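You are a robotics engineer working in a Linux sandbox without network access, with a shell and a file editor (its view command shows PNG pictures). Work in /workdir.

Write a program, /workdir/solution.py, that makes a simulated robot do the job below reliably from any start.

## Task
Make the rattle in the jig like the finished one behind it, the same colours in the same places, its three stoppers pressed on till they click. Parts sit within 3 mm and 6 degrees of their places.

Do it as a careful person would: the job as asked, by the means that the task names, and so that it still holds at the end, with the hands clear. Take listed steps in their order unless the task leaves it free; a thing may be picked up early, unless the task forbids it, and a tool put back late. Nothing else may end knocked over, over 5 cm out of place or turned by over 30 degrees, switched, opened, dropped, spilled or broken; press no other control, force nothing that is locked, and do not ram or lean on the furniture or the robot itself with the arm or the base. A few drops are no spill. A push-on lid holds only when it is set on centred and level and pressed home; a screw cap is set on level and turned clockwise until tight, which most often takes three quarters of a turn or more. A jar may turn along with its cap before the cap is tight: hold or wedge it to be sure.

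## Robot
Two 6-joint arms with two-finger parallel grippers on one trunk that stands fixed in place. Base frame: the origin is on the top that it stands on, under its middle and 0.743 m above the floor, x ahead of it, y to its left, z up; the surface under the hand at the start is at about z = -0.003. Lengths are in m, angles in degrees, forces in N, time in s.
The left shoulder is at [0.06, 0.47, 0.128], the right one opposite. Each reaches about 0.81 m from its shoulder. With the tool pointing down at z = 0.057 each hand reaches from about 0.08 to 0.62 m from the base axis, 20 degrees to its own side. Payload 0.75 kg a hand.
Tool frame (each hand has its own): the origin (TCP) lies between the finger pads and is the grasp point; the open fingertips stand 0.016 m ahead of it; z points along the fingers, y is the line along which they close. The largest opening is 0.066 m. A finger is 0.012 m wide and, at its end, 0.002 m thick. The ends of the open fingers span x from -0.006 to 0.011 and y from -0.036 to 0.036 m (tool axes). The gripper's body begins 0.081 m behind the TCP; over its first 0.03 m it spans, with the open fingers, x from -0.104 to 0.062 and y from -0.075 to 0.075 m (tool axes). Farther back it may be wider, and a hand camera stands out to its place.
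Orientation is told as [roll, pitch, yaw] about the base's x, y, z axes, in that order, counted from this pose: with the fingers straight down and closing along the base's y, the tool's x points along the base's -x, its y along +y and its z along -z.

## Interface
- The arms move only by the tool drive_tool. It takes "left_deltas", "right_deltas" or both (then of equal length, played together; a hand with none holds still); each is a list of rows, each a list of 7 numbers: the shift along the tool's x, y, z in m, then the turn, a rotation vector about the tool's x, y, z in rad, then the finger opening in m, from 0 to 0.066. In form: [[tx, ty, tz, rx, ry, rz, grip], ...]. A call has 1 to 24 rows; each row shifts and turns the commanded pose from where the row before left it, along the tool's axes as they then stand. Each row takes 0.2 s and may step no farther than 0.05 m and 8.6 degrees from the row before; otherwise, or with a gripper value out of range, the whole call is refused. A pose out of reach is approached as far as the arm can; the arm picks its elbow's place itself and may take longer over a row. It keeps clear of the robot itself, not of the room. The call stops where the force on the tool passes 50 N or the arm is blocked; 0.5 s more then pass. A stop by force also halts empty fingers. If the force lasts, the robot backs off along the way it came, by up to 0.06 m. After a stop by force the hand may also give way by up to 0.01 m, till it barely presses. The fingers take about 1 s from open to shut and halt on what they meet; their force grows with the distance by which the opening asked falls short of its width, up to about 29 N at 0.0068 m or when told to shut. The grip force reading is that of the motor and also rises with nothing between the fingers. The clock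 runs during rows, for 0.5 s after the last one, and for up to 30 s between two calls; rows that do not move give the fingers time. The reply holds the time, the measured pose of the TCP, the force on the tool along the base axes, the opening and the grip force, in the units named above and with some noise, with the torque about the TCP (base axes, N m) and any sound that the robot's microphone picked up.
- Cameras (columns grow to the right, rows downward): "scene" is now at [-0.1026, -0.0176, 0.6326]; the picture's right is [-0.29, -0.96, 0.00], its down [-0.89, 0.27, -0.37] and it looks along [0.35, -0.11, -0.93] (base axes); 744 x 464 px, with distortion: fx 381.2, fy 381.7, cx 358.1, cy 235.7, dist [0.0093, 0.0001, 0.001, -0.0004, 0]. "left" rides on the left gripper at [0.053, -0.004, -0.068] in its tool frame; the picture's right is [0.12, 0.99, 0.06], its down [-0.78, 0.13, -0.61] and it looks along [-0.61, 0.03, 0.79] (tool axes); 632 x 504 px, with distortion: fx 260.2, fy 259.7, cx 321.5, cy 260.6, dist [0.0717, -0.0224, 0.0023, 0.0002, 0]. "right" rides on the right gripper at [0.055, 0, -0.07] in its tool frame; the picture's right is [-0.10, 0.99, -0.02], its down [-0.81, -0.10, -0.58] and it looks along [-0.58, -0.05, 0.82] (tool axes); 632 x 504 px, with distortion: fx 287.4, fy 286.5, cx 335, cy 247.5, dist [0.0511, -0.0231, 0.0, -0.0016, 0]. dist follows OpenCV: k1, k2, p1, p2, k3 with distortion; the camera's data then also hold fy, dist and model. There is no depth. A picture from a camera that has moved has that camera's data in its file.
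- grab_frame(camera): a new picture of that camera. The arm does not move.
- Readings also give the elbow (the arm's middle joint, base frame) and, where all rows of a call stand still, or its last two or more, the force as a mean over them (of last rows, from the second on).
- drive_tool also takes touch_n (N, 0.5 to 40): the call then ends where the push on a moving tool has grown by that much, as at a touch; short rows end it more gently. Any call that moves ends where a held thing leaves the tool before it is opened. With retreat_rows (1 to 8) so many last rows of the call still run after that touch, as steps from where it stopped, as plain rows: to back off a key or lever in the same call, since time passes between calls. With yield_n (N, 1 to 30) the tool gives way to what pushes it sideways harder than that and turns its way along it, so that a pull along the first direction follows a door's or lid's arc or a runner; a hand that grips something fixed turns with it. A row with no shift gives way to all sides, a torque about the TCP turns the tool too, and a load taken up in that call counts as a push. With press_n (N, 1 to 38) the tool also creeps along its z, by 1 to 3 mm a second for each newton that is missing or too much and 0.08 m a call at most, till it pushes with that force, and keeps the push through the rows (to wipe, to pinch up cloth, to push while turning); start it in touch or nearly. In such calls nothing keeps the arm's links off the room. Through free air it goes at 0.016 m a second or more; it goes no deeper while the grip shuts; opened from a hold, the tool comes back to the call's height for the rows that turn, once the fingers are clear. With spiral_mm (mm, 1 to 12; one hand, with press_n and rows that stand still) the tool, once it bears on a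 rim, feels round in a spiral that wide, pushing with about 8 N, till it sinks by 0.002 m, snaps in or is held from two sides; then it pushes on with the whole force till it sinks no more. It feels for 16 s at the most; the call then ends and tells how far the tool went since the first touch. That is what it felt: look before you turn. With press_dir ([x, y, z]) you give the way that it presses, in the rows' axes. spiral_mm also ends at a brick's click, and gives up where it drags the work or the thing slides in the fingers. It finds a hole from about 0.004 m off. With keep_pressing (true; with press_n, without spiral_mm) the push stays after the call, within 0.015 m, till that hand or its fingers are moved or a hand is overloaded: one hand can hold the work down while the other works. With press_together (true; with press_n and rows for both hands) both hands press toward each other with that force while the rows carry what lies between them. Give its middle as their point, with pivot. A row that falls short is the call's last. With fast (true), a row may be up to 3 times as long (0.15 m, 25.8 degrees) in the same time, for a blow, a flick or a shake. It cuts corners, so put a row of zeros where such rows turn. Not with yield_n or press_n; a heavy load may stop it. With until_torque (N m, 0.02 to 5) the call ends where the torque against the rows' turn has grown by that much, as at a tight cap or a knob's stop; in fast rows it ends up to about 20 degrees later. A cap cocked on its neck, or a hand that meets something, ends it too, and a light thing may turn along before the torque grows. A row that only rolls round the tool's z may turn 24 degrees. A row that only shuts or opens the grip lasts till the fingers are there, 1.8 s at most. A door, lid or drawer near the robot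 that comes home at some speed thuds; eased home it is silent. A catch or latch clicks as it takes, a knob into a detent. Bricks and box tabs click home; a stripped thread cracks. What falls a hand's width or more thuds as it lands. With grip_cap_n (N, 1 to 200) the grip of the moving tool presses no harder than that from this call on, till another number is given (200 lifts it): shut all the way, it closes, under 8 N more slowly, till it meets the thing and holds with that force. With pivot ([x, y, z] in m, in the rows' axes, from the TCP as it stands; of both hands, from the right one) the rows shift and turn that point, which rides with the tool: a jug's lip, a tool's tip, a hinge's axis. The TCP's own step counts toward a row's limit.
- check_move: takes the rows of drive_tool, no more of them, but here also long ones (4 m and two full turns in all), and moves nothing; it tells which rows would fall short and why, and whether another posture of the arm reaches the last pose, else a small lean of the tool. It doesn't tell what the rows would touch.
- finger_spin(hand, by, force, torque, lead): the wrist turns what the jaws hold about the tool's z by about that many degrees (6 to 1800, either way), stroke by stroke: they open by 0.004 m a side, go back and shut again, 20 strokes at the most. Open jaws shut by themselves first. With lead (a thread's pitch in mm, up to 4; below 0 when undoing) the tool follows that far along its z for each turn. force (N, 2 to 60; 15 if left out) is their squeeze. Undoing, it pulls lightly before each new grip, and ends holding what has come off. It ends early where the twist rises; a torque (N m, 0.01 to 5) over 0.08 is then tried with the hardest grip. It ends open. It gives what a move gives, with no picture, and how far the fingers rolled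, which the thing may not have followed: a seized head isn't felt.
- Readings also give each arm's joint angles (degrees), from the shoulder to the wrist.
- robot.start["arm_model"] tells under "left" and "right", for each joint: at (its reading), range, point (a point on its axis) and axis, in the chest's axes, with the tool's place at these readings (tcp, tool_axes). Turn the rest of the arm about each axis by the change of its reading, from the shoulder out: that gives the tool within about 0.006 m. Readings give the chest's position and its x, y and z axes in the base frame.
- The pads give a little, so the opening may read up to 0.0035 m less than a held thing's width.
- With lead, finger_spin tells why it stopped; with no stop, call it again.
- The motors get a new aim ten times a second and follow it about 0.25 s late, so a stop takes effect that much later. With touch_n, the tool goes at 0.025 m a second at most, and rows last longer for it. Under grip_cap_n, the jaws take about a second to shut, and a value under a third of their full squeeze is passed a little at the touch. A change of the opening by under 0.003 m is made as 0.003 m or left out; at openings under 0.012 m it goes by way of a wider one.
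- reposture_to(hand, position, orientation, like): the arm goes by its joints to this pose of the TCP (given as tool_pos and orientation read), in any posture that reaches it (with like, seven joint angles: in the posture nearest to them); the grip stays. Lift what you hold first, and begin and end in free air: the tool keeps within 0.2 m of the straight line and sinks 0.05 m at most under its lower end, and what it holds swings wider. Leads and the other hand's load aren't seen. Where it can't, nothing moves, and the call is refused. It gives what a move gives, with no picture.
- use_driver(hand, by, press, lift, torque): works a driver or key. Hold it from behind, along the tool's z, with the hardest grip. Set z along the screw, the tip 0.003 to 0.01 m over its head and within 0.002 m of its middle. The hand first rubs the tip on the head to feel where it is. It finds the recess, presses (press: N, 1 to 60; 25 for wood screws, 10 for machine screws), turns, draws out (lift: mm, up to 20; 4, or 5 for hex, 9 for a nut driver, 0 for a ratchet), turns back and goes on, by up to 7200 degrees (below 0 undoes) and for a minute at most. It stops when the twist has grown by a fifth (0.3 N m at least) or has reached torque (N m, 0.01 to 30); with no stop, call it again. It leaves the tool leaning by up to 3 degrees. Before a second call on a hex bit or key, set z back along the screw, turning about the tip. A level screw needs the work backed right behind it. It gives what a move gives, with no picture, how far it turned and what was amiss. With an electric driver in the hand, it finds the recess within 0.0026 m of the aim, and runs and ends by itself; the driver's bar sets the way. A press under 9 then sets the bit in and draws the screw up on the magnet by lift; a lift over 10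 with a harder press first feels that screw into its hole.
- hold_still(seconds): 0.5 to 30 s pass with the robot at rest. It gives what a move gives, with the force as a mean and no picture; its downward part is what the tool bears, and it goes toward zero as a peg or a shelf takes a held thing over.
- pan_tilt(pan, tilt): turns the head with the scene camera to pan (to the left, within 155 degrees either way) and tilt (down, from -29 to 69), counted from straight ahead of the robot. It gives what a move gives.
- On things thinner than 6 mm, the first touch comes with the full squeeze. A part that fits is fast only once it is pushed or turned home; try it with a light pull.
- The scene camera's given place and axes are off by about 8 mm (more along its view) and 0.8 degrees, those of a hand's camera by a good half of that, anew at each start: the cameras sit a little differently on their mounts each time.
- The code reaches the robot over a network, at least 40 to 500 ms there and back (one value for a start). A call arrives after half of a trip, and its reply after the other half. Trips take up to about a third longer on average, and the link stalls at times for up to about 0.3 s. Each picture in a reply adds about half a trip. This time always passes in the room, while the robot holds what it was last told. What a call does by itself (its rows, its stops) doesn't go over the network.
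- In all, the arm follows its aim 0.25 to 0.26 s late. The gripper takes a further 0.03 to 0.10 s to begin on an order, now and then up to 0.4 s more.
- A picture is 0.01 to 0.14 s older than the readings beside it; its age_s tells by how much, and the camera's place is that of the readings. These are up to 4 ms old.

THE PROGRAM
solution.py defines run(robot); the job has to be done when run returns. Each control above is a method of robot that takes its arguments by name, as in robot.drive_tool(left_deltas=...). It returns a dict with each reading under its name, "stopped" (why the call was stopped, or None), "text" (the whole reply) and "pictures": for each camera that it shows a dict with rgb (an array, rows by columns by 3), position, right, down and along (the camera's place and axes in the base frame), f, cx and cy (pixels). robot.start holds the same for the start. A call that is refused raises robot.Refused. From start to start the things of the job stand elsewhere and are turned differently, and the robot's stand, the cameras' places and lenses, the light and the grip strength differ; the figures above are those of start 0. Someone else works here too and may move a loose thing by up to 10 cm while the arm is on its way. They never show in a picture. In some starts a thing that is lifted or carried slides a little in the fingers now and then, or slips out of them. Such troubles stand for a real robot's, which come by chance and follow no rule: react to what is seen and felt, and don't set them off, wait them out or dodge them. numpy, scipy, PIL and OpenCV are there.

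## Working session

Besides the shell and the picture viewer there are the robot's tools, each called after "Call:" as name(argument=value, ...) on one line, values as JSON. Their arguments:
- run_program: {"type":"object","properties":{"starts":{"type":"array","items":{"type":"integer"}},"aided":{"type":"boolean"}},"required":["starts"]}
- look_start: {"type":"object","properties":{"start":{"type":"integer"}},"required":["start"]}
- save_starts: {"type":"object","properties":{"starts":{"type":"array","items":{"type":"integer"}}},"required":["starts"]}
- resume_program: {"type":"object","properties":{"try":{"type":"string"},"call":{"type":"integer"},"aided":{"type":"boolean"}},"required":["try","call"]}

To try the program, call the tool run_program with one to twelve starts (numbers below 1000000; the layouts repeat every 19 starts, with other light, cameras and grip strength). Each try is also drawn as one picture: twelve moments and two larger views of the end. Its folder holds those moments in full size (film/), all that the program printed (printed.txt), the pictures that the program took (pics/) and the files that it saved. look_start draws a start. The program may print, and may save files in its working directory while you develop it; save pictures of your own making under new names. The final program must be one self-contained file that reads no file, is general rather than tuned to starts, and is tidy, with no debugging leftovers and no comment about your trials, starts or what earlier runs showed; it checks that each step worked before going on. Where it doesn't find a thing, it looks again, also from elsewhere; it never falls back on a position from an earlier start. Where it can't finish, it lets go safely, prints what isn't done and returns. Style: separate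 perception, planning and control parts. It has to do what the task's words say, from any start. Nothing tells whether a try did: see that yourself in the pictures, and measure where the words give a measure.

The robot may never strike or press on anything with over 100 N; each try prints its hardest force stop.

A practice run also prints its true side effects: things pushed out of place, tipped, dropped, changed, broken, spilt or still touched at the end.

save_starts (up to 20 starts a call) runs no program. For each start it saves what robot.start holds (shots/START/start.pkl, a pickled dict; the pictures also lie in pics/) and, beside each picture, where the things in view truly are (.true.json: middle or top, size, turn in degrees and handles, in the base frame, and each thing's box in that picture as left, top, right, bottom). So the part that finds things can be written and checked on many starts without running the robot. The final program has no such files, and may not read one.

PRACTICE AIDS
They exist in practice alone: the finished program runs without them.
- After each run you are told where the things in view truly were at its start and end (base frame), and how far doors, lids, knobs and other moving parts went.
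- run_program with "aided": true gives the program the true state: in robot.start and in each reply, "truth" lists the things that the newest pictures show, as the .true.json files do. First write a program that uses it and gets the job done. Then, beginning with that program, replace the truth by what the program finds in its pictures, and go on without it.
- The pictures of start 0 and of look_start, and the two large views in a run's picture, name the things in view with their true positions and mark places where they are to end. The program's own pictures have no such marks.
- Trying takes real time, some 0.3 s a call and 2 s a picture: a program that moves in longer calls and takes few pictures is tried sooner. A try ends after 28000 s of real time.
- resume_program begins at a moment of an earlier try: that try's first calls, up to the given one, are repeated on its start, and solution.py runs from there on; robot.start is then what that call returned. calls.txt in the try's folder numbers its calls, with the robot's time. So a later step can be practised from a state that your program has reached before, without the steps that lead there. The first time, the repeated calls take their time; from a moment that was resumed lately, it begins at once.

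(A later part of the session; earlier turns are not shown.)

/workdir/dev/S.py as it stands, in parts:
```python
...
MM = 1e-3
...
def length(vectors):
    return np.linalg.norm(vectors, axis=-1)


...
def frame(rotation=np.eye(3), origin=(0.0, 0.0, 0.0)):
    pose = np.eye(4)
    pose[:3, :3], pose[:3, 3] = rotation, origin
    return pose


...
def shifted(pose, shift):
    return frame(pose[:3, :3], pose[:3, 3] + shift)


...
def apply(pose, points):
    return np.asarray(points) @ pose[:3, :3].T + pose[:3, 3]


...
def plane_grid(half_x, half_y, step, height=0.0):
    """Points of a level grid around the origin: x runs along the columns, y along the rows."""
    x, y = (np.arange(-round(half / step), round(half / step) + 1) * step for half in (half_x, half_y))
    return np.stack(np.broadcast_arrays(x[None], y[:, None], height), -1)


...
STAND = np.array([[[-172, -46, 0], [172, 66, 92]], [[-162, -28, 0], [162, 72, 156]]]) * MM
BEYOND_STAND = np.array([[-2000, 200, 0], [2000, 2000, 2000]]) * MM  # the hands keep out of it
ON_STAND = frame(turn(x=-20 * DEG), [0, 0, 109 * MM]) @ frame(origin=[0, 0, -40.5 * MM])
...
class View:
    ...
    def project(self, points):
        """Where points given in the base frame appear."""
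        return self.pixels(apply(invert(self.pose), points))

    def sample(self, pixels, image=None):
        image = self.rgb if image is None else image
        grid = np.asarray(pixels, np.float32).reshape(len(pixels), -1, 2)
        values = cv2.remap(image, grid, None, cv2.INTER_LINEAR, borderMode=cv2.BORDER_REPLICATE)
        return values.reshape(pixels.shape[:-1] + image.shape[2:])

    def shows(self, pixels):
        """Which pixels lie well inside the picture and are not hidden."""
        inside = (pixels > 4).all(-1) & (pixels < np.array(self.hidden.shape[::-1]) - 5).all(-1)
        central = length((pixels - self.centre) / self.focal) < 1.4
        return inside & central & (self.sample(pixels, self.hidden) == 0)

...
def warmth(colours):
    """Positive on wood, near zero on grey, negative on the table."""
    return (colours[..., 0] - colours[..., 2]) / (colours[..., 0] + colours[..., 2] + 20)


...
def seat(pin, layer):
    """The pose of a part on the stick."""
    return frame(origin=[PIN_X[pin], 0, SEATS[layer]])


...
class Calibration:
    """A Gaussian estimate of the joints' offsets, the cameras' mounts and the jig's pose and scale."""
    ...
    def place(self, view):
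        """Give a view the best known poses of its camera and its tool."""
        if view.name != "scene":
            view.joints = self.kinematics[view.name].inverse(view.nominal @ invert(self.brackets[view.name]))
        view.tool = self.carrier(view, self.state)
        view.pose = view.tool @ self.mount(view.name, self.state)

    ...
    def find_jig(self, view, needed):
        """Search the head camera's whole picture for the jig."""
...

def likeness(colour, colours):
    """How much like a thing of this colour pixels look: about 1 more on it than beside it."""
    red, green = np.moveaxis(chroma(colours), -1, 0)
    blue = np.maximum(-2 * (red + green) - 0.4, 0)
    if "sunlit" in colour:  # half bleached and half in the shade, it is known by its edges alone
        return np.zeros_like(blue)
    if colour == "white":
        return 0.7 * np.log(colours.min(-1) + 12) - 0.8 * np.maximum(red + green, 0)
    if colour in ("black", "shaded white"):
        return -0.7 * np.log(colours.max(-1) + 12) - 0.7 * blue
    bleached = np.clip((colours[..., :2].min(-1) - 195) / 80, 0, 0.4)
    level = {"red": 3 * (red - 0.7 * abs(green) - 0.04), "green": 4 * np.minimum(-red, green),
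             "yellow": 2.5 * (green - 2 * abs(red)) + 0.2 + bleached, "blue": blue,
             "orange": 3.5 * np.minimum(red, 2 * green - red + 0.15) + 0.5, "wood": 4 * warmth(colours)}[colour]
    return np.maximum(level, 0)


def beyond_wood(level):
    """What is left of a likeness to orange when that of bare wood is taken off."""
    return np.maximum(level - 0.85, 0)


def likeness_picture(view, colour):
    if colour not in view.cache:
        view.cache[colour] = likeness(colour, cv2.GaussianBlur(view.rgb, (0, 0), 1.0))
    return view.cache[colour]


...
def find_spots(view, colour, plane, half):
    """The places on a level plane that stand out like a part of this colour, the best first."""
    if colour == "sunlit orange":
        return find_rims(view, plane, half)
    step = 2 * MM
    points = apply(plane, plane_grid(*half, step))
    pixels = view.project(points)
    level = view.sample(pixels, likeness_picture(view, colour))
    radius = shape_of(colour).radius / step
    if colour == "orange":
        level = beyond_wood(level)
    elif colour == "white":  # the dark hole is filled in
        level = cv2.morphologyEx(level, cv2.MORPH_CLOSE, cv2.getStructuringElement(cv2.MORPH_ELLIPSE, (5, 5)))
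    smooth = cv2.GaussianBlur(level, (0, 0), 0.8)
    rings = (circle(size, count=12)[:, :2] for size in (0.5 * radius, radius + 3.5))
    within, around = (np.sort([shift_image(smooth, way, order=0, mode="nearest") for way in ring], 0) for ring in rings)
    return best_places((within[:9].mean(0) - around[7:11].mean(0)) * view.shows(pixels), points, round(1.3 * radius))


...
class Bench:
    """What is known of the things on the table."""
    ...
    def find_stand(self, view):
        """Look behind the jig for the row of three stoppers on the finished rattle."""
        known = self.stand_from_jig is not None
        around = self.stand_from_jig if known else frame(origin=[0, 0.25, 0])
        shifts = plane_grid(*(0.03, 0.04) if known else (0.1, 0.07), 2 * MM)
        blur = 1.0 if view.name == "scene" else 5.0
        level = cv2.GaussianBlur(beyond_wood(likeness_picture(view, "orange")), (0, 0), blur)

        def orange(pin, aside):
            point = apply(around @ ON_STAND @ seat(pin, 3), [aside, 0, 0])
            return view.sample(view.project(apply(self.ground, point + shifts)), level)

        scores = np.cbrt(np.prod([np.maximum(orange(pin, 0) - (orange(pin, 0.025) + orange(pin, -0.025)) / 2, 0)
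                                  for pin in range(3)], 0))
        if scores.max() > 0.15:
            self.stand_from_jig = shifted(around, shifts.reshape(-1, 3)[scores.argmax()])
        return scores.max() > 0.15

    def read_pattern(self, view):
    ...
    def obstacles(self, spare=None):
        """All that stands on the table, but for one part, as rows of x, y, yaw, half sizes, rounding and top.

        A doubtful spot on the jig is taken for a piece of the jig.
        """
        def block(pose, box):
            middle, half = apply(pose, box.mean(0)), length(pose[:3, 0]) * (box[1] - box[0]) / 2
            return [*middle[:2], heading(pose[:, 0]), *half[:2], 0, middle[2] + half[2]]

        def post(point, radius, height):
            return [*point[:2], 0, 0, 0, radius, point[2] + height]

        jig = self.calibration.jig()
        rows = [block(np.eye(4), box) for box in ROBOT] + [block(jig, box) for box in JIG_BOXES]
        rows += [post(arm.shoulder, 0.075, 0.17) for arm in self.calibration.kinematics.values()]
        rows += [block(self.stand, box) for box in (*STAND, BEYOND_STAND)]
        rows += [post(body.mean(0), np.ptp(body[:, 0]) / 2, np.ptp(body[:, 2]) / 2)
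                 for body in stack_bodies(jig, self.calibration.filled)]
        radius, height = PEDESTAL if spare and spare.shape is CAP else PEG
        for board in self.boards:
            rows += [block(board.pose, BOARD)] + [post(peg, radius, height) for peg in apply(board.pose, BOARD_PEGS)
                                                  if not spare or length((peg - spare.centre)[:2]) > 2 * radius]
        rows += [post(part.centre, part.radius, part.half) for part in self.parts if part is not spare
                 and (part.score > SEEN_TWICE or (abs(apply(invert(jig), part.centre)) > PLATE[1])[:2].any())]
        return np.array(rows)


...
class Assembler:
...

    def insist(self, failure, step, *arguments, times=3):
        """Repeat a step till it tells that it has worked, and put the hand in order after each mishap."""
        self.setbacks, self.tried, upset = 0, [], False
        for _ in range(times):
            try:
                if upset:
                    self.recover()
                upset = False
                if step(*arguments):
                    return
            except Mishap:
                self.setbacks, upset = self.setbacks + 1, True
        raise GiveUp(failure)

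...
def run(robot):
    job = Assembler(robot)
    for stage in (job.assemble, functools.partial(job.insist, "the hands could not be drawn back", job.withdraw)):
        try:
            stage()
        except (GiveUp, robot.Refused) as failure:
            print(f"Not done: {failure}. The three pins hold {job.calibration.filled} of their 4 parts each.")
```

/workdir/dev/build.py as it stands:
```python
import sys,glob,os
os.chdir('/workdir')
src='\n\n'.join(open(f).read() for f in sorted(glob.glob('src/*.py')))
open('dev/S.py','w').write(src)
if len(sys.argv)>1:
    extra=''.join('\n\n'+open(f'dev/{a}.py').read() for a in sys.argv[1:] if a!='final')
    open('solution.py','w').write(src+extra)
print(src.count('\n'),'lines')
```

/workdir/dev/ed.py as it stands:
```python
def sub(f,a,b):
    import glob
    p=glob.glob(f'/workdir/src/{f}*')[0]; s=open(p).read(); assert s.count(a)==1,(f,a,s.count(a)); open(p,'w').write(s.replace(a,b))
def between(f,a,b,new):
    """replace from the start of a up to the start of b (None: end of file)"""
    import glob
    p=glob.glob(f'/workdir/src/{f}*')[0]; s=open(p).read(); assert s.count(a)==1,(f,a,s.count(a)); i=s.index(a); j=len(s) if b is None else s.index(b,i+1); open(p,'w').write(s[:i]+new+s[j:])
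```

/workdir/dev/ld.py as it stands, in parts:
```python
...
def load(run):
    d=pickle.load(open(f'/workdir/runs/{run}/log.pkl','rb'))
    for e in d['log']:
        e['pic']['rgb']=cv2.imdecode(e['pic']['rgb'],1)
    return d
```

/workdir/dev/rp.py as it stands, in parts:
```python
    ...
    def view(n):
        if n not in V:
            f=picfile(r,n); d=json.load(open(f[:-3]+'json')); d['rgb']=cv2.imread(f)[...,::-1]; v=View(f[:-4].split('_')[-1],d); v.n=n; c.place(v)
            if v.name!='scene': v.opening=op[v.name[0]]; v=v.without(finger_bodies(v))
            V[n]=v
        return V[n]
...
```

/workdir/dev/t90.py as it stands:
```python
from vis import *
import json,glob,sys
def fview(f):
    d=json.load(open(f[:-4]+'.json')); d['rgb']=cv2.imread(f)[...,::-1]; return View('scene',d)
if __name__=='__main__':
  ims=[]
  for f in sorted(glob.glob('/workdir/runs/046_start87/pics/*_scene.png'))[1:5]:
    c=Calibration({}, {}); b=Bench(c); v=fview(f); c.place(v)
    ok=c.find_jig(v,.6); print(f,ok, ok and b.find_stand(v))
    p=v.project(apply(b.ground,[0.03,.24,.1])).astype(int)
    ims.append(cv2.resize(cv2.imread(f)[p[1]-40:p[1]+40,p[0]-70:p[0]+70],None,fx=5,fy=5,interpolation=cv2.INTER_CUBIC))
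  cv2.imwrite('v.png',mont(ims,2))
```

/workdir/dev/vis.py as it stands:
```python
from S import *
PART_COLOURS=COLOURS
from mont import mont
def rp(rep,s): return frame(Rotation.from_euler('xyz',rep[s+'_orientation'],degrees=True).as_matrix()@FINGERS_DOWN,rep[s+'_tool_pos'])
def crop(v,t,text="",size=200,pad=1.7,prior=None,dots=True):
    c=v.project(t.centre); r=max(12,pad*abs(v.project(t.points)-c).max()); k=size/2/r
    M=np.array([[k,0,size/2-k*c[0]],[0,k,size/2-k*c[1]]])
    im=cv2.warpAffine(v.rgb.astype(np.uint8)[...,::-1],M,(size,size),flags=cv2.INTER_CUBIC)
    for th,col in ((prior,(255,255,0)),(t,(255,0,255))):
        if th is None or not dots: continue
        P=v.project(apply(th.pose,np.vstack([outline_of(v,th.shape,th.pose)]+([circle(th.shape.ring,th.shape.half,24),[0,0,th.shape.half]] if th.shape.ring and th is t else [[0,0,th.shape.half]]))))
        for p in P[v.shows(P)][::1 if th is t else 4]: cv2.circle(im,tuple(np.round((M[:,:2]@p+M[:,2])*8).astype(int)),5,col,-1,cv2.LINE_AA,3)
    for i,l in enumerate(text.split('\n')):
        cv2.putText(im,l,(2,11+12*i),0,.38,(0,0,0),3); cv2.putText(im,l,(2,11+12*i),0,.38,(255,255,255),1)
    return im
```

View /workdir/dev/v.png

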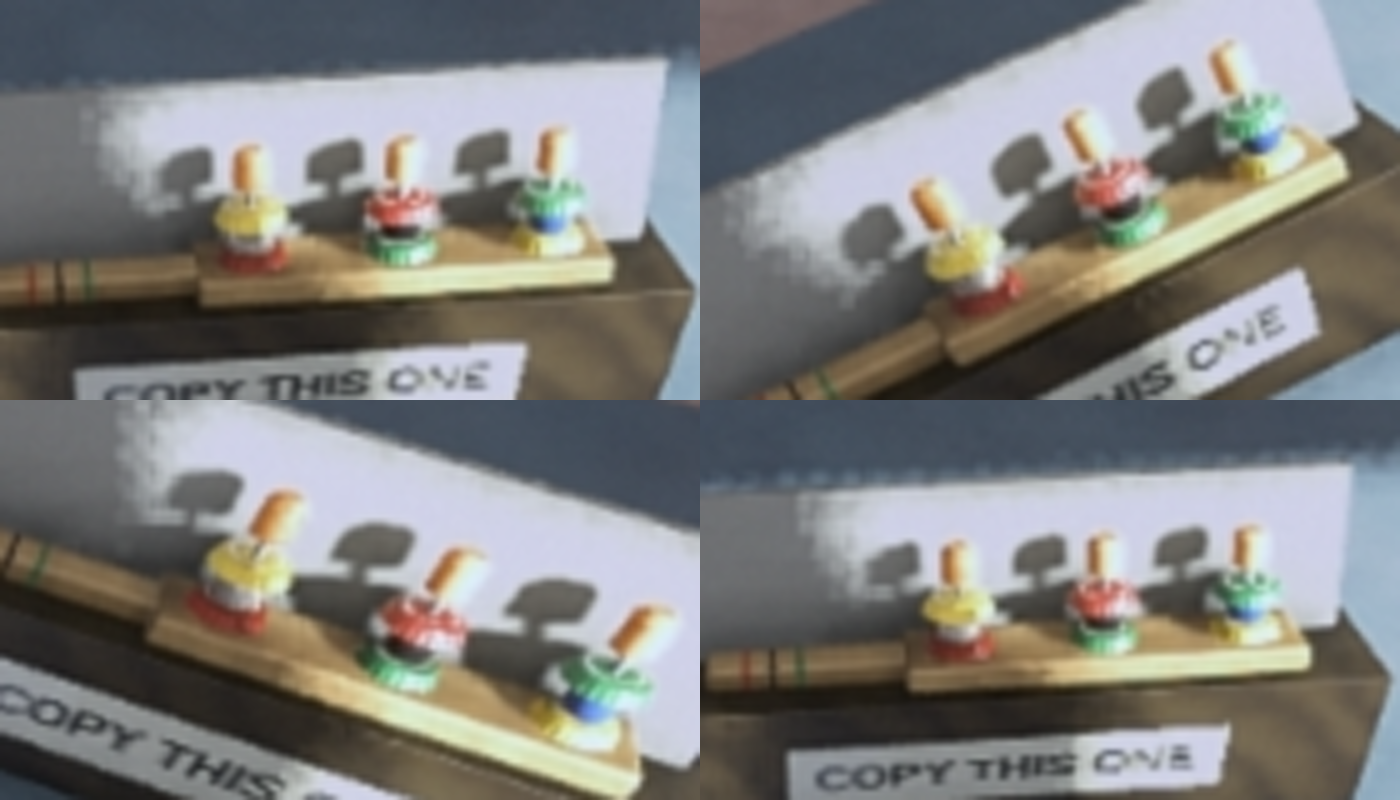

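```bash
cd /workdir/dev; ls ../shots/100 ../shots/100/pics; cat ../shots/100/pics/*scene.true.json | head -c 600; cat > t91.py <<'E'
# cache of jig fits in head pictures
from t90 import *
import pickle,re,os
out={}
files={}
for d in sorted(glob.glob('/workdir/runs/*_start*')):
    if int(os.path.basename(d)[:3])<15: continue
    fs=sorted(glob.glob(d+'/pics/*_scene.png'))
    if len(fs)>1 and int(os.path.basename(fs[1]).split('_')[0])<14: files[('run',int(d.split('start')[1]))]=fs[1]
for d in glob.glob('/workdir/shots/*'):
    files[('shot',int(os.path.basename(d)))]=glob.glob(d+'/pics/*scene.png')[0]
for k,f in sorted(files.items()):
    c=Calibration({}, {}); v=fview(f); c.place(v)
    if c.find_jig(v,.55): out[k]=(f,c.state)
    else: print('no jig',k)
pickle.dump(out,open('heads.pkl','wb')); print(len(out))
E
time python3 t91.py
```

```text
../shots/100:
pics
start.pkl

../shots/100/pics:
000_left.json
000_left.png
000_left.true.json
000_right.json
000_right.png
000_right.true.json
000_scene.json
000_scene.png
000_scene.true.json
{"time_s": 0.0, "things": [{"name": "red bottle top", "centre": [0.372, 0.191, 0.021], "size": [0.032, 0.03, 0.006], "yaw": 20.0, "tilt": 0, "foot_top_z": [0.017, 0.024], "box": [269, 223, 284, 236]}, {"name": "white bead", "centre": [0.429, -0.54, 0.004], "size": [0.017, 0.017, 0.016], "yaw": 91.0, "tilt": 0, "foot_top_z": [-0.004, 0.012], "box": [586, 185, 596, 195]}, {"name": "yellow bottle top", "centre": [0.277, 0.112, 0.021], "size": [0.032, 0.03, 0.006], "yaw": -131.0, "tilt": 0, "foot_top_z": [0.017, 0.024], "box": [305, 258, 321, 272]}, {"name": "green bottle top", "centre": [0.332, 0no jig ('run', 36)
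no jig ('run', 45)
no jig ('run', 54)
no jig ('shot', 11)
no jig ('shot', 36)
182
real	1m37.770s
user	1m21.756s
sys	0m15.258s
```

```bash
cd /workdir/dev; ls -d ../runs/*_start36 ../runs/*_start45 ../runs/*_start54; cat > t92.py <<'E'
from t90 import *
import pickle
H=pickle.load(open('heads.pkl','rb'))
def score(b,view,level,ways,known=None):
    around = frame(origin=[0, 0.25, 0]) if known is None else known
    shifts = plane_grid(*((0.1, 0.07) if known is None else (.03,.04)), 2 * MM)
    level = cv2.GaussianBlur(level, (0, 0), 1.0 if view.name=='scene' else 5.)
    def at(pin, way):
        return view.sample(view.project(apply(b.ground, apply(around @ ON_STAND @ seat(pin, 3), way) + shifts)), level)
    sc=np.cbrt(np.prod([np.maximum(at(p,[0,0,0])-ways(lambda w: at(p,w)),0) for p in range(3)],0))
    s=shifts.reshape(-1,3)[sc.argmax()]
    second=sc[length(shifts-s)>0.03].max()
    return sc.max(),second,(s[:2]*1e3).round().astype(int)
side=lambda f:(f([.025,0,0])+f([-.025,0,0]))/2
three=lambda f:np.max([f([.022,0,0]),f([-.022,0,0]),f([0,0,.025])],0)
if __name__=='__main__':
  rows=[]
  for k,(f,st) in H.items():
    c=Calibration({}, {}); c.state=st; b=Bench(c); v=fview(f); c.place(v)
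    a=score(b,v,beyond_wood(likeness_picture(v,'orange')),side)
    w=score(b,v,warmth(v.rgb),three)
    rows.append((k,a,w,np.percentile(v.rgb[...,0],99.8)))
  pr=lambda r: print(r[0],'old %.2f %.2f'%r[1][:2],r[1][2],'new %.2f %.2f'%r[2][:2],r[2][2],r[3])
  for r in sorted(rows,key=lambda r:r[1][0])[:14]: pr(r)
  print()
  for r in sorted(rows,key=lambda r:r[2][0])[:8]: pr(r)
  print()
  for r in sorted(rows,key=lambda r:-r[2][1]/r[2][0])[:8]: pr(r)
  print()
  for r in sorted(rows,key=lambda r:-abs(r[2][2]-r[1][2]).max())[:8]: pr(r)
  print(np.percentile([r[2][2] for r in rows],[0,5,50,95,100],axis=0), np.mean([r[2][2]-r[1][2] for r in rows],0))
E
time python3 t92.py
```

```text
../runs/025_start36
../runs/029_start45
../runs/030_start45
../runs/030_start54
('shot', 5) old 0.00 0.00 [-100  -70] new 0.01 0.01 [-34  24] 202.0
('shot', 9) old 0.00 0.00 [-100  -70] new 0.06 0.04 [-34 -68] 242.0
('shot', 12) old 0.00 0.00 [-100  -70] new 0.02 0.00 [-100  -64] 202.0
('shot', 16) old 0.00 0.00 [-100  -70] new 0.00 0.00 [-6 10] 223.0
('shot', 17) old 0.00 0.00 [-100  -70] new 0.07 0.03 [-68 -64] 189.0
('shot', 24) old 0.00 0.00 [-100  -70] new 0.12 0.05 [ 10 -16] 255.0
('shot', 26) old 0.00 0.00 [-100  -70] new 0.01 0.01 [-76  38] 254.0
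('shot', 27) old 0.00 0.00 [-100  -70] new 0.04 0.03 [-96 -70] 236.0
('shot', 30) old 0.00 0.00 [-100  -70] new 0.06 0.04 [ 28 -58] 178.0
('shot', 103) old 0.00 0.00 [-100  -70] new 0.00 0.00 [-72  18] 242.0
('shot', 104) old 0.00 0.00 [-100  -70] new 0.04 0.01 [ 0 -2] 189.0
('shot', 107) old 0.00 0.00 [-100  -70] new 0.01 0.00 [48  2] 226.0
('shot', 108) old 0.00 0.00 [-100  -70] new 0.01 0.00 [-66   2] 219.0
('shot', 109) old 0.00 0.00 [-100  -70] new 0.20 0.13 [  8 -30] 197.0

('shot', 103) old 0.00 0.00 [-100  -70] new 0.00 0.00 [-72  18] 242.0
('shot', 116) old 0.07 0.05 [-26 -70] new 0.00 0.00 [ 8 42] 220.0
('shot', 16) old 0.00 0.00 [-100  -70] new 0.00 0.00 [-6 10] 223.0
('shot', 112) old 0.00 0.00 [-100  -70] new 0.00 0.00 [-96 -30] 235.0
('shot', 108) old 0.00 0.00 [-100  -70] new 0.01 0.00 [-66   2] 219.0
('shot', 130) old 0.00 0.00 [-100  -70] new 0.01 0.01 [-78 -62] 195.0
('shot', 118) old 0.00 0.00 [-80 -70] new 0.01 0.01 [62 32] 224.0
('shot', 107) old 0.00 0.00 [-100  -70] new 0.01 0.00 [48  2] 226.0

('shot', 201) old 0.00 0.00 [ 10 -70] new 0.09 0.09 [-58 -28] 217.0
('shot', 206) old 0.00 0.00 [-100  -70] new 0.03 0.03 [ 32 -70] 222.0
('shot', 236) old 0.01 0.00 [-98 -70] new 0.08 0.07 [-30 -64] 196.0
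('shot', 228) old 0.00 0.00 [-30 -70] new 0.07 0.06 [-88 -70] 255.0
('shot', 106) old 0.04 0.03 [ 16 -70] new 0.06 0.05 [ 12 -60] 251.0
('shot', 116) old 0.07 0.05 [-26 -70] new 0.00 0.00 [ 8 42] 220.0
('shot', 237) old 0.00 0.00 [-56 -70] new 0.03 0.03 [-80 -50] 196.0
('shot', 19) old 0.00 0.00 [-90 -70] new 0.12 0.10 [-88 -70] 236.0

('shot', 223) old 0.00 0.00 [-100  -70] new 0.01 0.01 [ 90 -52] 221.0
('shot', 107) old 0.00 0.00 [-100  -70] new 0.01 0.00 [48  2] 226.0
('shot', 138) old 0.00 0.00 [-100  -70] new 0.01 0.00 [48 52] 249.0
('shot', 203) old 0.00 0.00 [-100  -70] new 0.01 0.01 [44 70] 255.0
('shot', 118) old 0.00 0.00 [-80 -70] new 0.01 0.01 [62 32] 224.0
('shot', 229) old 0.14 0.12 [-42 -70] new 0.02 0.01 [-16  70] 255.0
('shot', 206) old 0.00 0.00 [-100  -70] new 0.03 0.03 [ 32 -70] 222.0
('shot', 30) old 0.00 0.00 [-100  -70] new 0.06 0.04 [ 28 -58] 178.0
[[-100.   -70. ]
 [ -75.8  -70. ]
 [   2.   -22. ]
 [  27.5    9.9]
 [  90.    70. ]] [21.40659341 12.05494505]
real	0m8.040s
user	0m7.587s
sys	0m0.612s
```

```bash
cd /workdir/dev; sed -i "s/^    rows.append((k,a,w/    if k[0]=='run' or a[0]>.15: rows.append((k,a,w/" t92.py; python3 t92.py; for r in 025_start36 030_start45 030_start54; do head -12 ../runs/$r/log.txt | cut -c1-150; done
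```

```text
('run', 87) old 0.02 0.00 [ -2 -24] new 0.25 0.04 [ -2 -26] 219.0
('shot', 224) old 0.16 0.14 [-96 -70] new 0.07 0.02 [-18 -54] 239.0
('shot', 4) old 0.19 0.00 [ -4 -20] new 0.39 0.07 [ -4 -20] 244.0
('run', 220) old 0.24 0.00 [  2 -20] new 0.44 0.03 [  0 -24] 213.0
('run', 66) old 0.28 0.00 [ -6 -20] new 0.50 0.05 [ -6 -20] 216.0
('shot', 235) old 0.29 0.00 [  2 -22] new 0.51 0.07 [  2 -24] 237.0
('run', 3) old 0.29 0.00 [  4 -12] new 0.47 0.04 [  4 -12] 226.0
('run', 4) old 0.32 0.00 [ -2 -20] new 0.46 0.06 [ -2 -22] 242.0
('shot', 3) old 0.33 0.00 [  4 -12] new 0.47 0.10 [  4 -14] 222.0
('shot', 125) old 0.33 0.02 [ -8 -12] new 0.39 0.06 [ -8 -12] 229.0
('run', 9) old 0.33 0.00 [ -8 -16] new 0.47 0.04 [ -8 -16] 240.0
('run', 46) old 0.34 0.00 [ -4 -10] new 0.56 0.03 [-2 -8] 230.0
('shot', 1) old 0.35 0.02 [  2 -22] new 0.50 0.06 [  2 -24] 255.0
('run', 12) old 0.35 0.00 [  8 -12] new 0.56 0.05 [  8 -12] 217.59375

('shot', 110) old 0.68 0.66 [8 0] new 0.03 0.00 [-52 -40] 243.0
('shot', 29) old 0.61 0.02 [-2  4] new 0.05 0.02 [0 0] 255.0
('run', 105) old 0.62 0.17 [-2 -6] new 0.05 0.03 [ 8 -6] 255.0
('shot', 219) old 0.62 0.16 [4 2] new 0.06 0.01 [ 6 -2] 255.0
('shot', 224) old 0.16 0.14 [-96 -70] new 0.07 0.02 [-18 -54] 239.0
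('shot', 105) old 0.65 0.14 [  0 -10] new 0.07 0.02 [  4 -12] 255.0
('run', 219) old 0.61 0.13 [4 4] new 0.07 0.02 [6 0] 255.0
('run', 238) old 0.55 0.03 [  0 -18] new 0.08 0.02 [  4 -18] 255.0

('run', 67) old 0.72 0.04 [ 0 -8] new 0.08 0.05 [ 8 -6] 254.0
('shot', 10) old 0.61 0.12 [ -6 -14] new 0.09 0.06 [ -2 -14] 251.0
('run', 105) old 0.62 0.17 [-2 -6] new 0.05 0.03 [ 8 -6] 255.0
('run', 10) old 0.60 0.09 [ -6 -14] new 0.09 0.03 [  0 -14] 254.0
('run', 86) old 0.58 0.18 [ 2 20] new 0.09 0.03 [ 4 16] 255.0
('shot', 23) old 0.36 0.16 [  6 -20] new 0.32 0.12 [  6 -22] 241.0
('shot', 238) old 0.53 0.05 [2 8] new 0.09 0.03 [2 4] 255.0
('shot', 29) old 0.61 0.02 [-2  4] new 0.05 0.02 [0 0] 255.0

('shot', 224) old 0.16 0.14 [-96 -70] new 0.07 0.02 [-18 -54] 239.0
('shot', 110) old 0.68 0.66 [8 0] new 0.03 0.00 [-52 -40] 243.0
('run', 105) old 0.62 0.17 [-2 -6] new 0.05 0.03 [ 8 -6] 255.0
('run', 67) old 0.72 0.04 [ 0 -8] new 0.08 0.05 [ 8 -6] 254.0
('run', 10) old 0.60 0.09 [ -6 -14] new 0.09 0.03 [  0 -14] 254.0
('run', 38) old 0.42 0.00 [  2 -16] new 0.54 0.08 [  2 -20] 205.0
('run', 86) old 0.58 0.18 [ 2 20] new 0.09 0.03 [ 4 16] 255.0
('run', 219) old 0.61 0.13 [4 4] new 0.07 0.02 [6 0] 255.0
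[[-52.  -54. ]
 [ -4.  -28. ]
 [  2.  -20. ]
 [  8.   -1.1]
 [ 12.   16. ]] [ 0.67857143 -0.85714286]
>find_jig_and_stand 
    #1 t2 l n8 [192.5 317.7 239.6] [0.0, 0.2, -48.1] F [6.6, -6.5, 5.7] w66.0>66.0/0.1   
      miss [-1.2 -0.   0.2] dq*10 [-2.5 -0.1 -0.3 -0.   2.4 -8.7] lag [ 1.  -2.2  1.  -1.  -1.   1. ]
    #2 t5 r n10 [ 155.3 -290.3  238.3] [-0.1, -0.8, 61.1] F [4.8, 8.1, 4.6] w66.0>66.0/0.0   
      miss [-0.7  1.  -1.1] dq*10 [ 4.2 -4.3  5.1 -1.1 -8.7 10.3] lag [-1.  -2.2  1.   1.   1.  -1. ]
 >head_view  0 60
 head_view -> view4  0.0s
 learn_from_jig  view4 -> None 141/269 wob[-0.1  0.1 -0.1 -0.  -0.  -0.   0.   0.   0. ] tab-4.1 s0.992 0.1s
 >head_view  -30 66
 head_view -> view6  0.0s
 learn_from_jig  view6 -> None 139/269 wob[-0.1  0.1 -0.1 -0.  -0.  -0.1  0.   0.   0. ] tab-4.2 s0.986 0.1s
 >head_view  30 66
>find_jig_and_stand 
    #1 t2 l n6 [225.6 352.3 240.4] [0.1, 0.3, -35.0] F [6.6, -5.3, 7.0] w65.9>65.9/0.0   
      miss [0.5 0.1 0.8] dq*10 [ 0.2  2.7 -3.4  1.   3.7 -4.5] lag [ 1.  -2.2  1.  -1.  -1.   1. ]
    #2 t3 r n5 [ 263.2 -471.1  238.9] [-0.2, -0.3, 0.1] F [9.2, -0.4, 4.6] w65.9>65.9/0.1   
      miss [ 0.5 -1.1 -0.7] dq*10 [-1.3 -1.2  2.2 -2.  -4.  -1.7] lag [-1.  -2.2  1.   1.   1.  -1. ]
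 >head_view  0 60
 head_view -> view4  0.0s
 learn_from_jig  view4 None -> None 145/276 wob[-0.1  0.  -0.  -0.  -0.  -0.1  0.   0.   0. ] tab-4.3 s0.984 0.1s
 >head_view  -30 66
 head_view -> view6  0.0s
 learn_from_jig  view6 None -> [276.3 -15.3  -2.7]y-84t[-0. -0.] 172/239 wob[-0.   0.  -0.   0.   0.1  0.3  0.   0.   0. ] tab-3.1 s1.056 0.1s
 find_stand  view6 -> True  0.0s
>find_jig_and_stand 
    #1 t2 l n8 [187.3 311.9 238.6] [-0.1, -0.5, -50.3] F [7.2, -6.9, 3.9] w65.9>65.9/0.1   
      miss [-1.4 -1.5 -0.9] dq*10 [-4.9 -2.9  3.7 -0.9 -5.8 -7.9] lag [ 1.  -2.2  1.  -1.   1.   1. ]
    #2 t5 r n10 [ 158.4 -293.7  240.7] [0.1, -0.6, 60.6] F [5.4, 8.0, 4.7] w65.9>65.9/0.1   
      miss [-0.  -1.1  1.2] dq*10 [-2.4 -5.7  1.5  1.  -1.9  1.3] lag [-1.  -2.2  1.   1.   1.  -1. ]
 >head_view  0 60
 head_view -> view4  0.0s
 learn_from_jig  view4 None -> None 136/254 wob[-0.  -0.   0.   0.   0.1  0.1  0.   0.   0. ] tab-3.7 s1.018 0.1s
 >head_view  -30 66
 head_view -> view6  0.0s
 learn_from_jig  view6 None -> None 150/254 wob[-0.  -0.   0.   0.   0.   0.1  0.   0.   0. ] tab-3.8 s1.015 0.1s
 >head_view  30 66
```

```bash
cd /workdir/dev; sed -i "s/w=score(b,v,warmth(v.rgb),three)/w=score(b,v,np.maximum(likeness_picture(v,'orange'),.5),side)/" t92.py; python3 t92.py
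```

```text
('run', 87) old 0.02 0.00 [ -2 -24] new 0.31 0.09 [ -2 -24] 219.0
('shot', 224) old 0.16 0.14 [-96 -70] new 0.34 0.27 [-98 -70] 239.0
('shot', 4) old 0.19 0.00 [ -4 -20] new 0.53 0.13 [ -4 -20] 244.0
('run', 220) old 0.24 0.00 [  2 -20] new 0.59 0.08 [  0 -22] 213.0
('run', 66) old 0.28 0.00 [ -6 -20] new 0.63 0.05 [ -6 -20] 216.0
('shot', 235) old 0.29 0.00 [  2 -22] new 0.64 0.07 [  2 -22] 237.0
('run', 3) old 0.29 0.00 [  4 -12] new 0.64 0.13 [  4 -12] 226.0
('run', 4) old 0.32 0.00 [ -2 -20] new 0.69 0.14 [ -2 -20] 242.0
('shot', 3) old 0.33 0.00 [  4 -12] new 0.68 0.07 [  4 -12] 222.0
('shot', 125) old 0.33 0.02 [ -8 -12] new 0.69 0.20 [ -6 -10] 229.0
('run', 9) old 0.33 0.00 [ -8 -16] new 0.68 0.12 [ -8 -16] 240.0
('run', 46) old 0.34 0.00 [ -4 -10] new 0.69 0.18 [ -4 -10] 230.0
('shot', 1) old 0.35 0.02 [  2 -22] new 0.70 0.27 [  2 -22] 255.0
('run', 12) old 0.35 0.00 [  8 -12] new 0.70 0.07 [  8 -12] 217.59375

('run', 87) old 0.02 0.00 [ -2 -24] new 0.31 0.09 [ -2 -24] 219.0
('shot', 224) old 0.16 0.14 [-96 -70] new 0.34 0.27 [-98 -70] 239.0
('shot', 4) old 0.19 0.00 [ -4 -20] new 0.53 0.13 [ -4 -20] 244.0
('shot', 238) old 0.53 0.05 [2 8] new 0.55 0.09 [2 8] 255.0
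('shot', 23) old 0.36 0.16 [  6 -20] new 0.57 0.30 [  6 -20] 241.0
('run', 86) old 0.58 0.18 [ 2 20] new 0.58 0.35 [ 2 20] 255.0
('run', 238) old 0.55 0.03 [  0 -18] new 0.58 0.09 [  0 -18] 255.0
('run', 220) old 0.24 0.00 [  2 -20] new 0.59 0.08 [  0 -22] 213.0

('shot', 110) old 0.68 0.66 [8 0] new 0.98 0.96 [8 0] 243.0
('shot', 224) old 0.16 0.14 [-96 -70] new 0.34 0.27 [-98 -70] 239.0
('run', 105) old 0.62 0.17 [-2 -6] new 0.62 0.41 [-2 -6] 255.0
('shot', 219) old 0.62 0.16 [4 2] new 0.62 0.40 [4 2] 255.0
('run', 86) old 0.58 0.18 [ 2 20] new 0.58 0.35 [ 2 20] 255.0
('shot', 105) old 0.65 0.14 [  0 -10] new 0.65 0.37 [  0 -10] 255.0
('shot', 231) old 0.35 0.09 [  0 -12] new 0.63 0.35 [  0 -12] 246.0
('shot', 23) old 0.36 0.16 [  6 -20] new 0.57 0.30 [  6 -20] 241.0

('run', 6) old 0.69 0.18 [  2 -26] new 1.01 0.36 [  2 -24] 242.0
('run', 7) old 0.43 0.00 [  0 -20] new 0.74 0.11 [ -2 -22] 244.0
('run', 67) old 0.72 0.04 [ 0 -8] new 0.74 0.27 [ 2 -8] 254.0
('run', 75) old 0.55 0.01 [  4 -26] new 0.80 0.14 [  2 -26] 236.0
('run', 220) old 0.24 0.00 [  2 -20] new 0.59 0.08 [  0 -22] 213.0
('shot', 7) old 0.42 0.00 [  4 -22] new 0.73 0.11 [  2 -24] 244.0
('shot', 101) old 0.67 0.15 [  2 -16] new 0.92 0.37 [  2 -14] 204.0
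('shot', 125) old 0.33 0.02 [ -8 -12] new 0.69 0.20 [ -6 -10] 229.0
[[-98.  -70. ]
 [ -6.  -28. ]
 [  2.  -20. ]
 [  8.    2.9]
 [ 12.   20. ]] [-0.05357143 -0.01785714]
```

```bash
cd /workdir/dev; cat > t93.py <<'E'
import glob,cv2,numpy as np,os
seen={}
for d in sorted(glob.glob('/workdir/runs/*_start*')):
    if int(os.path.basename(d)[:3]) in (25,32,37,39,43,46): seen[int(d.split('start')[1])]=d
for k,d in sorted(seen.items()):
    s=f'{k:4d}'
    for cam in ('scene','left','right'):
        fs=sorted(glob.glob(d+f'/pics/*_{cam}.png'))[:24:2]
        m=np.max([cv2.blur(cv2.imread(f),(9,9)).reshape(-1,3).max(0) for f in fs],0)[::-1]
        s+=f'  {cam} {m}'
    print(s)
E
python3 t93.py
```

```text
   4  scene [243 244 249]  left [253 255 255]  right [255 255 255]
  31  scene [249 254 255]  left [255 255 255]  right [255 255 255]
  36  scene [255 255 255]  left [255 255 255]  right [255 255 248]
  58  scene [255 255 255]  left [218 216 224]  right [249 251 253]
  63  scene [229 225 220]  left [253 248 232]  right [255 254 250]
  66  scene [228 218 229]  left [255 255 255]  right [255 255 255]
  67  scene [255 255 252]  left [255 253 254]  right [255 255 255]
  69  scene [234 195 205]  left [255 255 244]  right [255 255 255]
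  72  scene [214 186 216]  left [255 255 255]  right [254 254 246]
  74  scene [255 255 255]  left [236 224 230]  right [254 254 255]
  75  scene [243 187 190]  left [255 253 238]  right [255 255 255]
  76  scene [210 223 226]  left [253 238 231]  right [255 255 255]
  77  scene [255 255 255]  left [255 255 255]  right [255 255 255]
  78  scene [255 232 255]  left [255 255 254]  right [255 255 251]
  79  scene [255 255 255]  left [249 247 244]  right [255 255 255]
  80  scene [214 183 185]  left [255 239 238]  right [255 253 253]
  81  scene [247 244 251]  left [235 229 238]  right [251 246 244]
  82  scene [249 251 253]  left [246 249 255]  right [255 255 255]
  83  scene [248 243 219]  left [255 255 255]  right [255 255 255]
  84  scene [250 248 242]  left [255 255 254]  right [246 238 244]
  85  scene [206 182 177]  left [255 247 253]  right [255 255 255]
  86  scene [255 255 255]  left [219 228 236]  right [216 217 220]
  87  scene [218 231 252]  left [247 255 255]  right [250 253 250]
  88  scene [255 255 255]  left [250 251 255]  right [255 255 255]
  89  scene [208 193 181]  left [232 226 238]  right [230 232 241]
  90  scene [196 174 198]  left [206 220 218]  right [249 238 235]
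  91  scene [255 255 255]  left [255 255 255]  right [237 235 232]
 105  scene [255 255 255]  left [253 251 250]  right [255 255 255]
 106  scene [253 255 249]  left [255 255 255]  right [255 255 255]
 114  scene [252 229 255]  left [252 254 255]  right [255 255 255]
 118  scene [227 216 252]  left [255 255 255]  right [255 255 255]
 120  scene [235 232 236]  left [240 244 245]  right [247 228 242]
 203  scene [253 255 255]  left [247 245 248]  right [255 255 255]
 219  scene [255 247 253]  left [255 255 255]  right [255 255 255]
 220  scene [218 216 255]  left [255 255 255]  right [255 255 255]
 226  scene [255 255 255]  left [255 255 255]  right [255 255 255]
 229  scene [255 254 254]  left [255 255 255]  right [255 255 255]
 233  scene [255 255 255]  left [255 255 255]  right [255 255 255]
 238  scene [255 255 255]  left [255 255 255]  right [255 253 248]
 239  scene [246 247 244]  left [255 255 255]  right [255 255 255]
```

```bash
cd /workdir/dev; python3 - <<'E'
from ed import *
sub('36', '''        level = cv2.GaussianBlur(beyond_wood(likeness_picture(view, "orange")), (0, 0), blur)

        def orange(pin, aside):
            point = apply(around @ ON_STAND @ seat(pin, 3), [aside, 0, 0])
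            return view.sample(view.project(apply(self.ground, point + shifts)), level)
''', '''        level = cv2.GaussianBlur(np.maximum(likeness_picture(view, "orange"), GREY_AS_ORANGE), (0, 0), blur)

        def orange(pin, aside):
            pixels = view.project(apply(self.ground, apply(around @ ON_STAND @ seat(pin, 3), [aside, 0, 0]) + shifts))
            return np.where(view.shows(pixels), view.sample(pixels, level), GREY_AS_ORANGE)
''')
sub('36', '''        if scores.max() > 0.15:
            self.stand_from_jig = shifted(around, shifts.reshape(-1, 3)[scores.argmax()])
        return scores.max() > 0.15
''', '''        if scores.max() < 0.15:
            return False
        self.stand_from_jig = shifted(around, shifts.reshape(-1, 3)[scores.argmax()])
        return True
''')
sub('36', '''for box in (*STAND, BEYOND_STAND)]''', '''for box in (*STAND, BEYOND_STAND) if self.stand_from_jig is not None]''')
sub('34', '''def beyond_wood(level):
    """What is left of a likeness to orange when that of bare wood is taken off."""
    return np.maximum(level - 0.85, 0)


''', '')
sub('34', 'level = beyond_wood(level)', 'level = np.maximum(level, WOOD_AS_ORANGE)')
sub('34', '''

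def likeness(colour, colours):''', '''
GREY_AS_ORANGE, WOOD_AS_ORANGE = 0.5, 0.85  # how much like orange these look


def likeness(colour, colours):''')
sub('34', '''             "orange": 3.5 * np.minimum(red, 2 * green - red + 0.15) + 0.5, "wood": 4 * warmth(colours)}[colour]''',
'''             "orange": 3.5 * np.minimum(red, 2 * green - red + 0.15) + GREY_AS_ORANGE}[colour]''')
sub('34', '''+ 0.2 + bleached, "blue": blue,''', '''+ 0.2 + bleached, "blue": blue, "wood": 4 * warmth(colours),''')
sub('60', 'def insist(self, failure, step, *arguments, times=3):', 'def insist(self, failure, step, *arguments, times=4):')
sub('60', '''        except (GiveUp, robot.Refused) as failure:
''', '''        except Exception as failure:  # whatever has gone wrong, the hands must still let go and draw back
''')
E
cd ..; python3 dev/build.py; grep -n "except\|Exception" dev/dbg.py; cd dev; cat > t94.py <<'E'
from t90 import *
import pickle
H=pickle.load(open('heads.pkl','rb')); o=[]
for k,(f,st) in H.items():
    c=Calibration({}, {}); c.state=st; b=Bench(c); v=fview(f); c.place(v)
    if b.find_stand(v):
        s=(b.stand_from_jig[:2,3]-[0,.25])*1e3; o.append(s)
        if abs(s[0])>14 or not -32<s[1]<22: print(k,s)
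    elif k[0]=='run': print('none',k)
print(len(o))
E
python3 t94.py
```

```text
1921 lines
69:        except Exception as e:
103:    except BaseException: log(traceback.format_exc()); print(traceback.format_exc()[-90:])
('run', 74) [  4. -40.]
('shot', 8) [-50. -70.]
('shot', 9) [-100.  -70.]
('shot', 18) [-86. -70.]
('shot', 19) [-92. -70.]
('shot', 22) [-96. -70.]
('shot', 30) [ 18. -70.]
('shot', 31) [-92. -70.]
('shot', 32) [-88. -70.]
('shot', 34) [  0. -36.]
('shot', 35) [ 36. -70.]
('shot', 106) [ 18. -70.]
('shot', 113) [-92. -70.]
('shot', 116) [-32. -70.]
('shot', 117) [  4. -32.]
('shot', 123) [-26. -70.]
('shot', 126) [-92. -70.]
('shot', 131) [ -2. -36.]
('shot', 133) [-70. -22.]
('shot', 136) [ 16. -70.]
('shot', 201) [-50. -70.]
('shot', 202) [ 70. -24.]
('shot', 204) [-46. -70.]
('shot', 205) [-42. -70.]
('shot', 209) [  0. -32.]
('shot', 211) [ 18. -66.]
('shot', 218) [-56. -68.]
('shot', 221) [-94. -70.]
('shot', 224) [-98. -70.]
('shot', 227) [-92. -70.]
('shot', 228) [-64. -28.]
('shot', 229) [-42. -70.]
('shot', 232) [-38. -68.]
('shot', 236) [-100.  -70.]
('shot', 237) [-52. -70.]
153
```

```bash
cd /workdir/dev; python3 - <<'E'
from ed import *
sub('36', '''view.sample(pixels, level), GREY_AS_ORANGE)''', '''view.sample(pixels, level), np.nan)''')
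sub('36', '''        scores = np.cbrt(np.prod([np.maximum(orange(pin, 0) - (orange(pin, 0.025) + orange(pin, -0.025)) / 2, 0)
''', '''        scores = np.cbrt(np.prod([np.fmax(orange(pin, 0) - np.maximum(orange(pin, 0.025), orange(pin, -0.025)), 0)
''')
E
cd ..; python3 dev/build.py; cd dev; sed -i 's/^        if scores.max() < 0.15:/        self.sc=scores.max()\n&/' S.py; sed -i 's/print(k,s)/print(k,s,round(float(b.sc),2))\n        elif b.sc<.55: print("true",k,b.sc)/' t94.py; python3 t94.py
```

```text
1921 lines
('run', 74) [  4. -40.] 0.76
true ('run', 87) 0.30181903
true ('shot', 4) 0.52062416
('shot', 8) [-50. -70.] 0.19
true ('shot', 14) 0.19790442
true ('shot', 18) 0.15677236
('shot', 19) [-90. -70.] 0.16
('shot', 22) [-98. -70.] 0.34
true ('shot', 23) 0.5496397
true ('shot', 24) 0.22655727
true ('shot', 28) 0.27384067
('shot', 30) [ 18. -70.] 0.18
('shot', 31) [-24. -68.] 0.19
('shot', 34) [  0. -36.] 0.48
('shot', 35) [ 34. -70.] 0.21
true ('shot', 100) 0.22984754
('shot', 106) [ 16. -68.] 0.21
true ('shot', 109) 0.3049397
true ('shot', 111) 0.2886438
('shot', 113) [ 38. -70.] 0.24
('shot', 117) [  4. -32.] 0.53
true ('shot', 119) 0.24475895
('shot', 123) [-28. -68.] 0.24
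('shot', 131) [ -2. -36.] 0.41
('shot', 133) [-70. -22.] 0.22
('shot', 136) [ 16. -70.] 0.26
('shot', 201) [-50. -70.] 0.17
('shot', 202) [ 70. -24.] 0.16
('shot', 204) [ 32. -70.] 0.21
('shot', 205) [-42. -70.] 0.25
true ('shot', 208) 0.26796186
('shot', 209) [  0. -32.] 0.8
('shot', 218) [ 22. -68.] 0.19
('shot', 221) [-92. -70.] 0.19
('shot', 224) [-98. -70.] 0.27
('shot', 227) [-92. -70.] 0.19
('shot', 228) [-64. -28.] 0.21
('shot', 229) [-42. -68.] 0.31
('shot', 232) [-40. -68.] 0.26
('shot', 236) [-100.  -70.] 0.23
true ('shot', 238) 0.53754485
146
```

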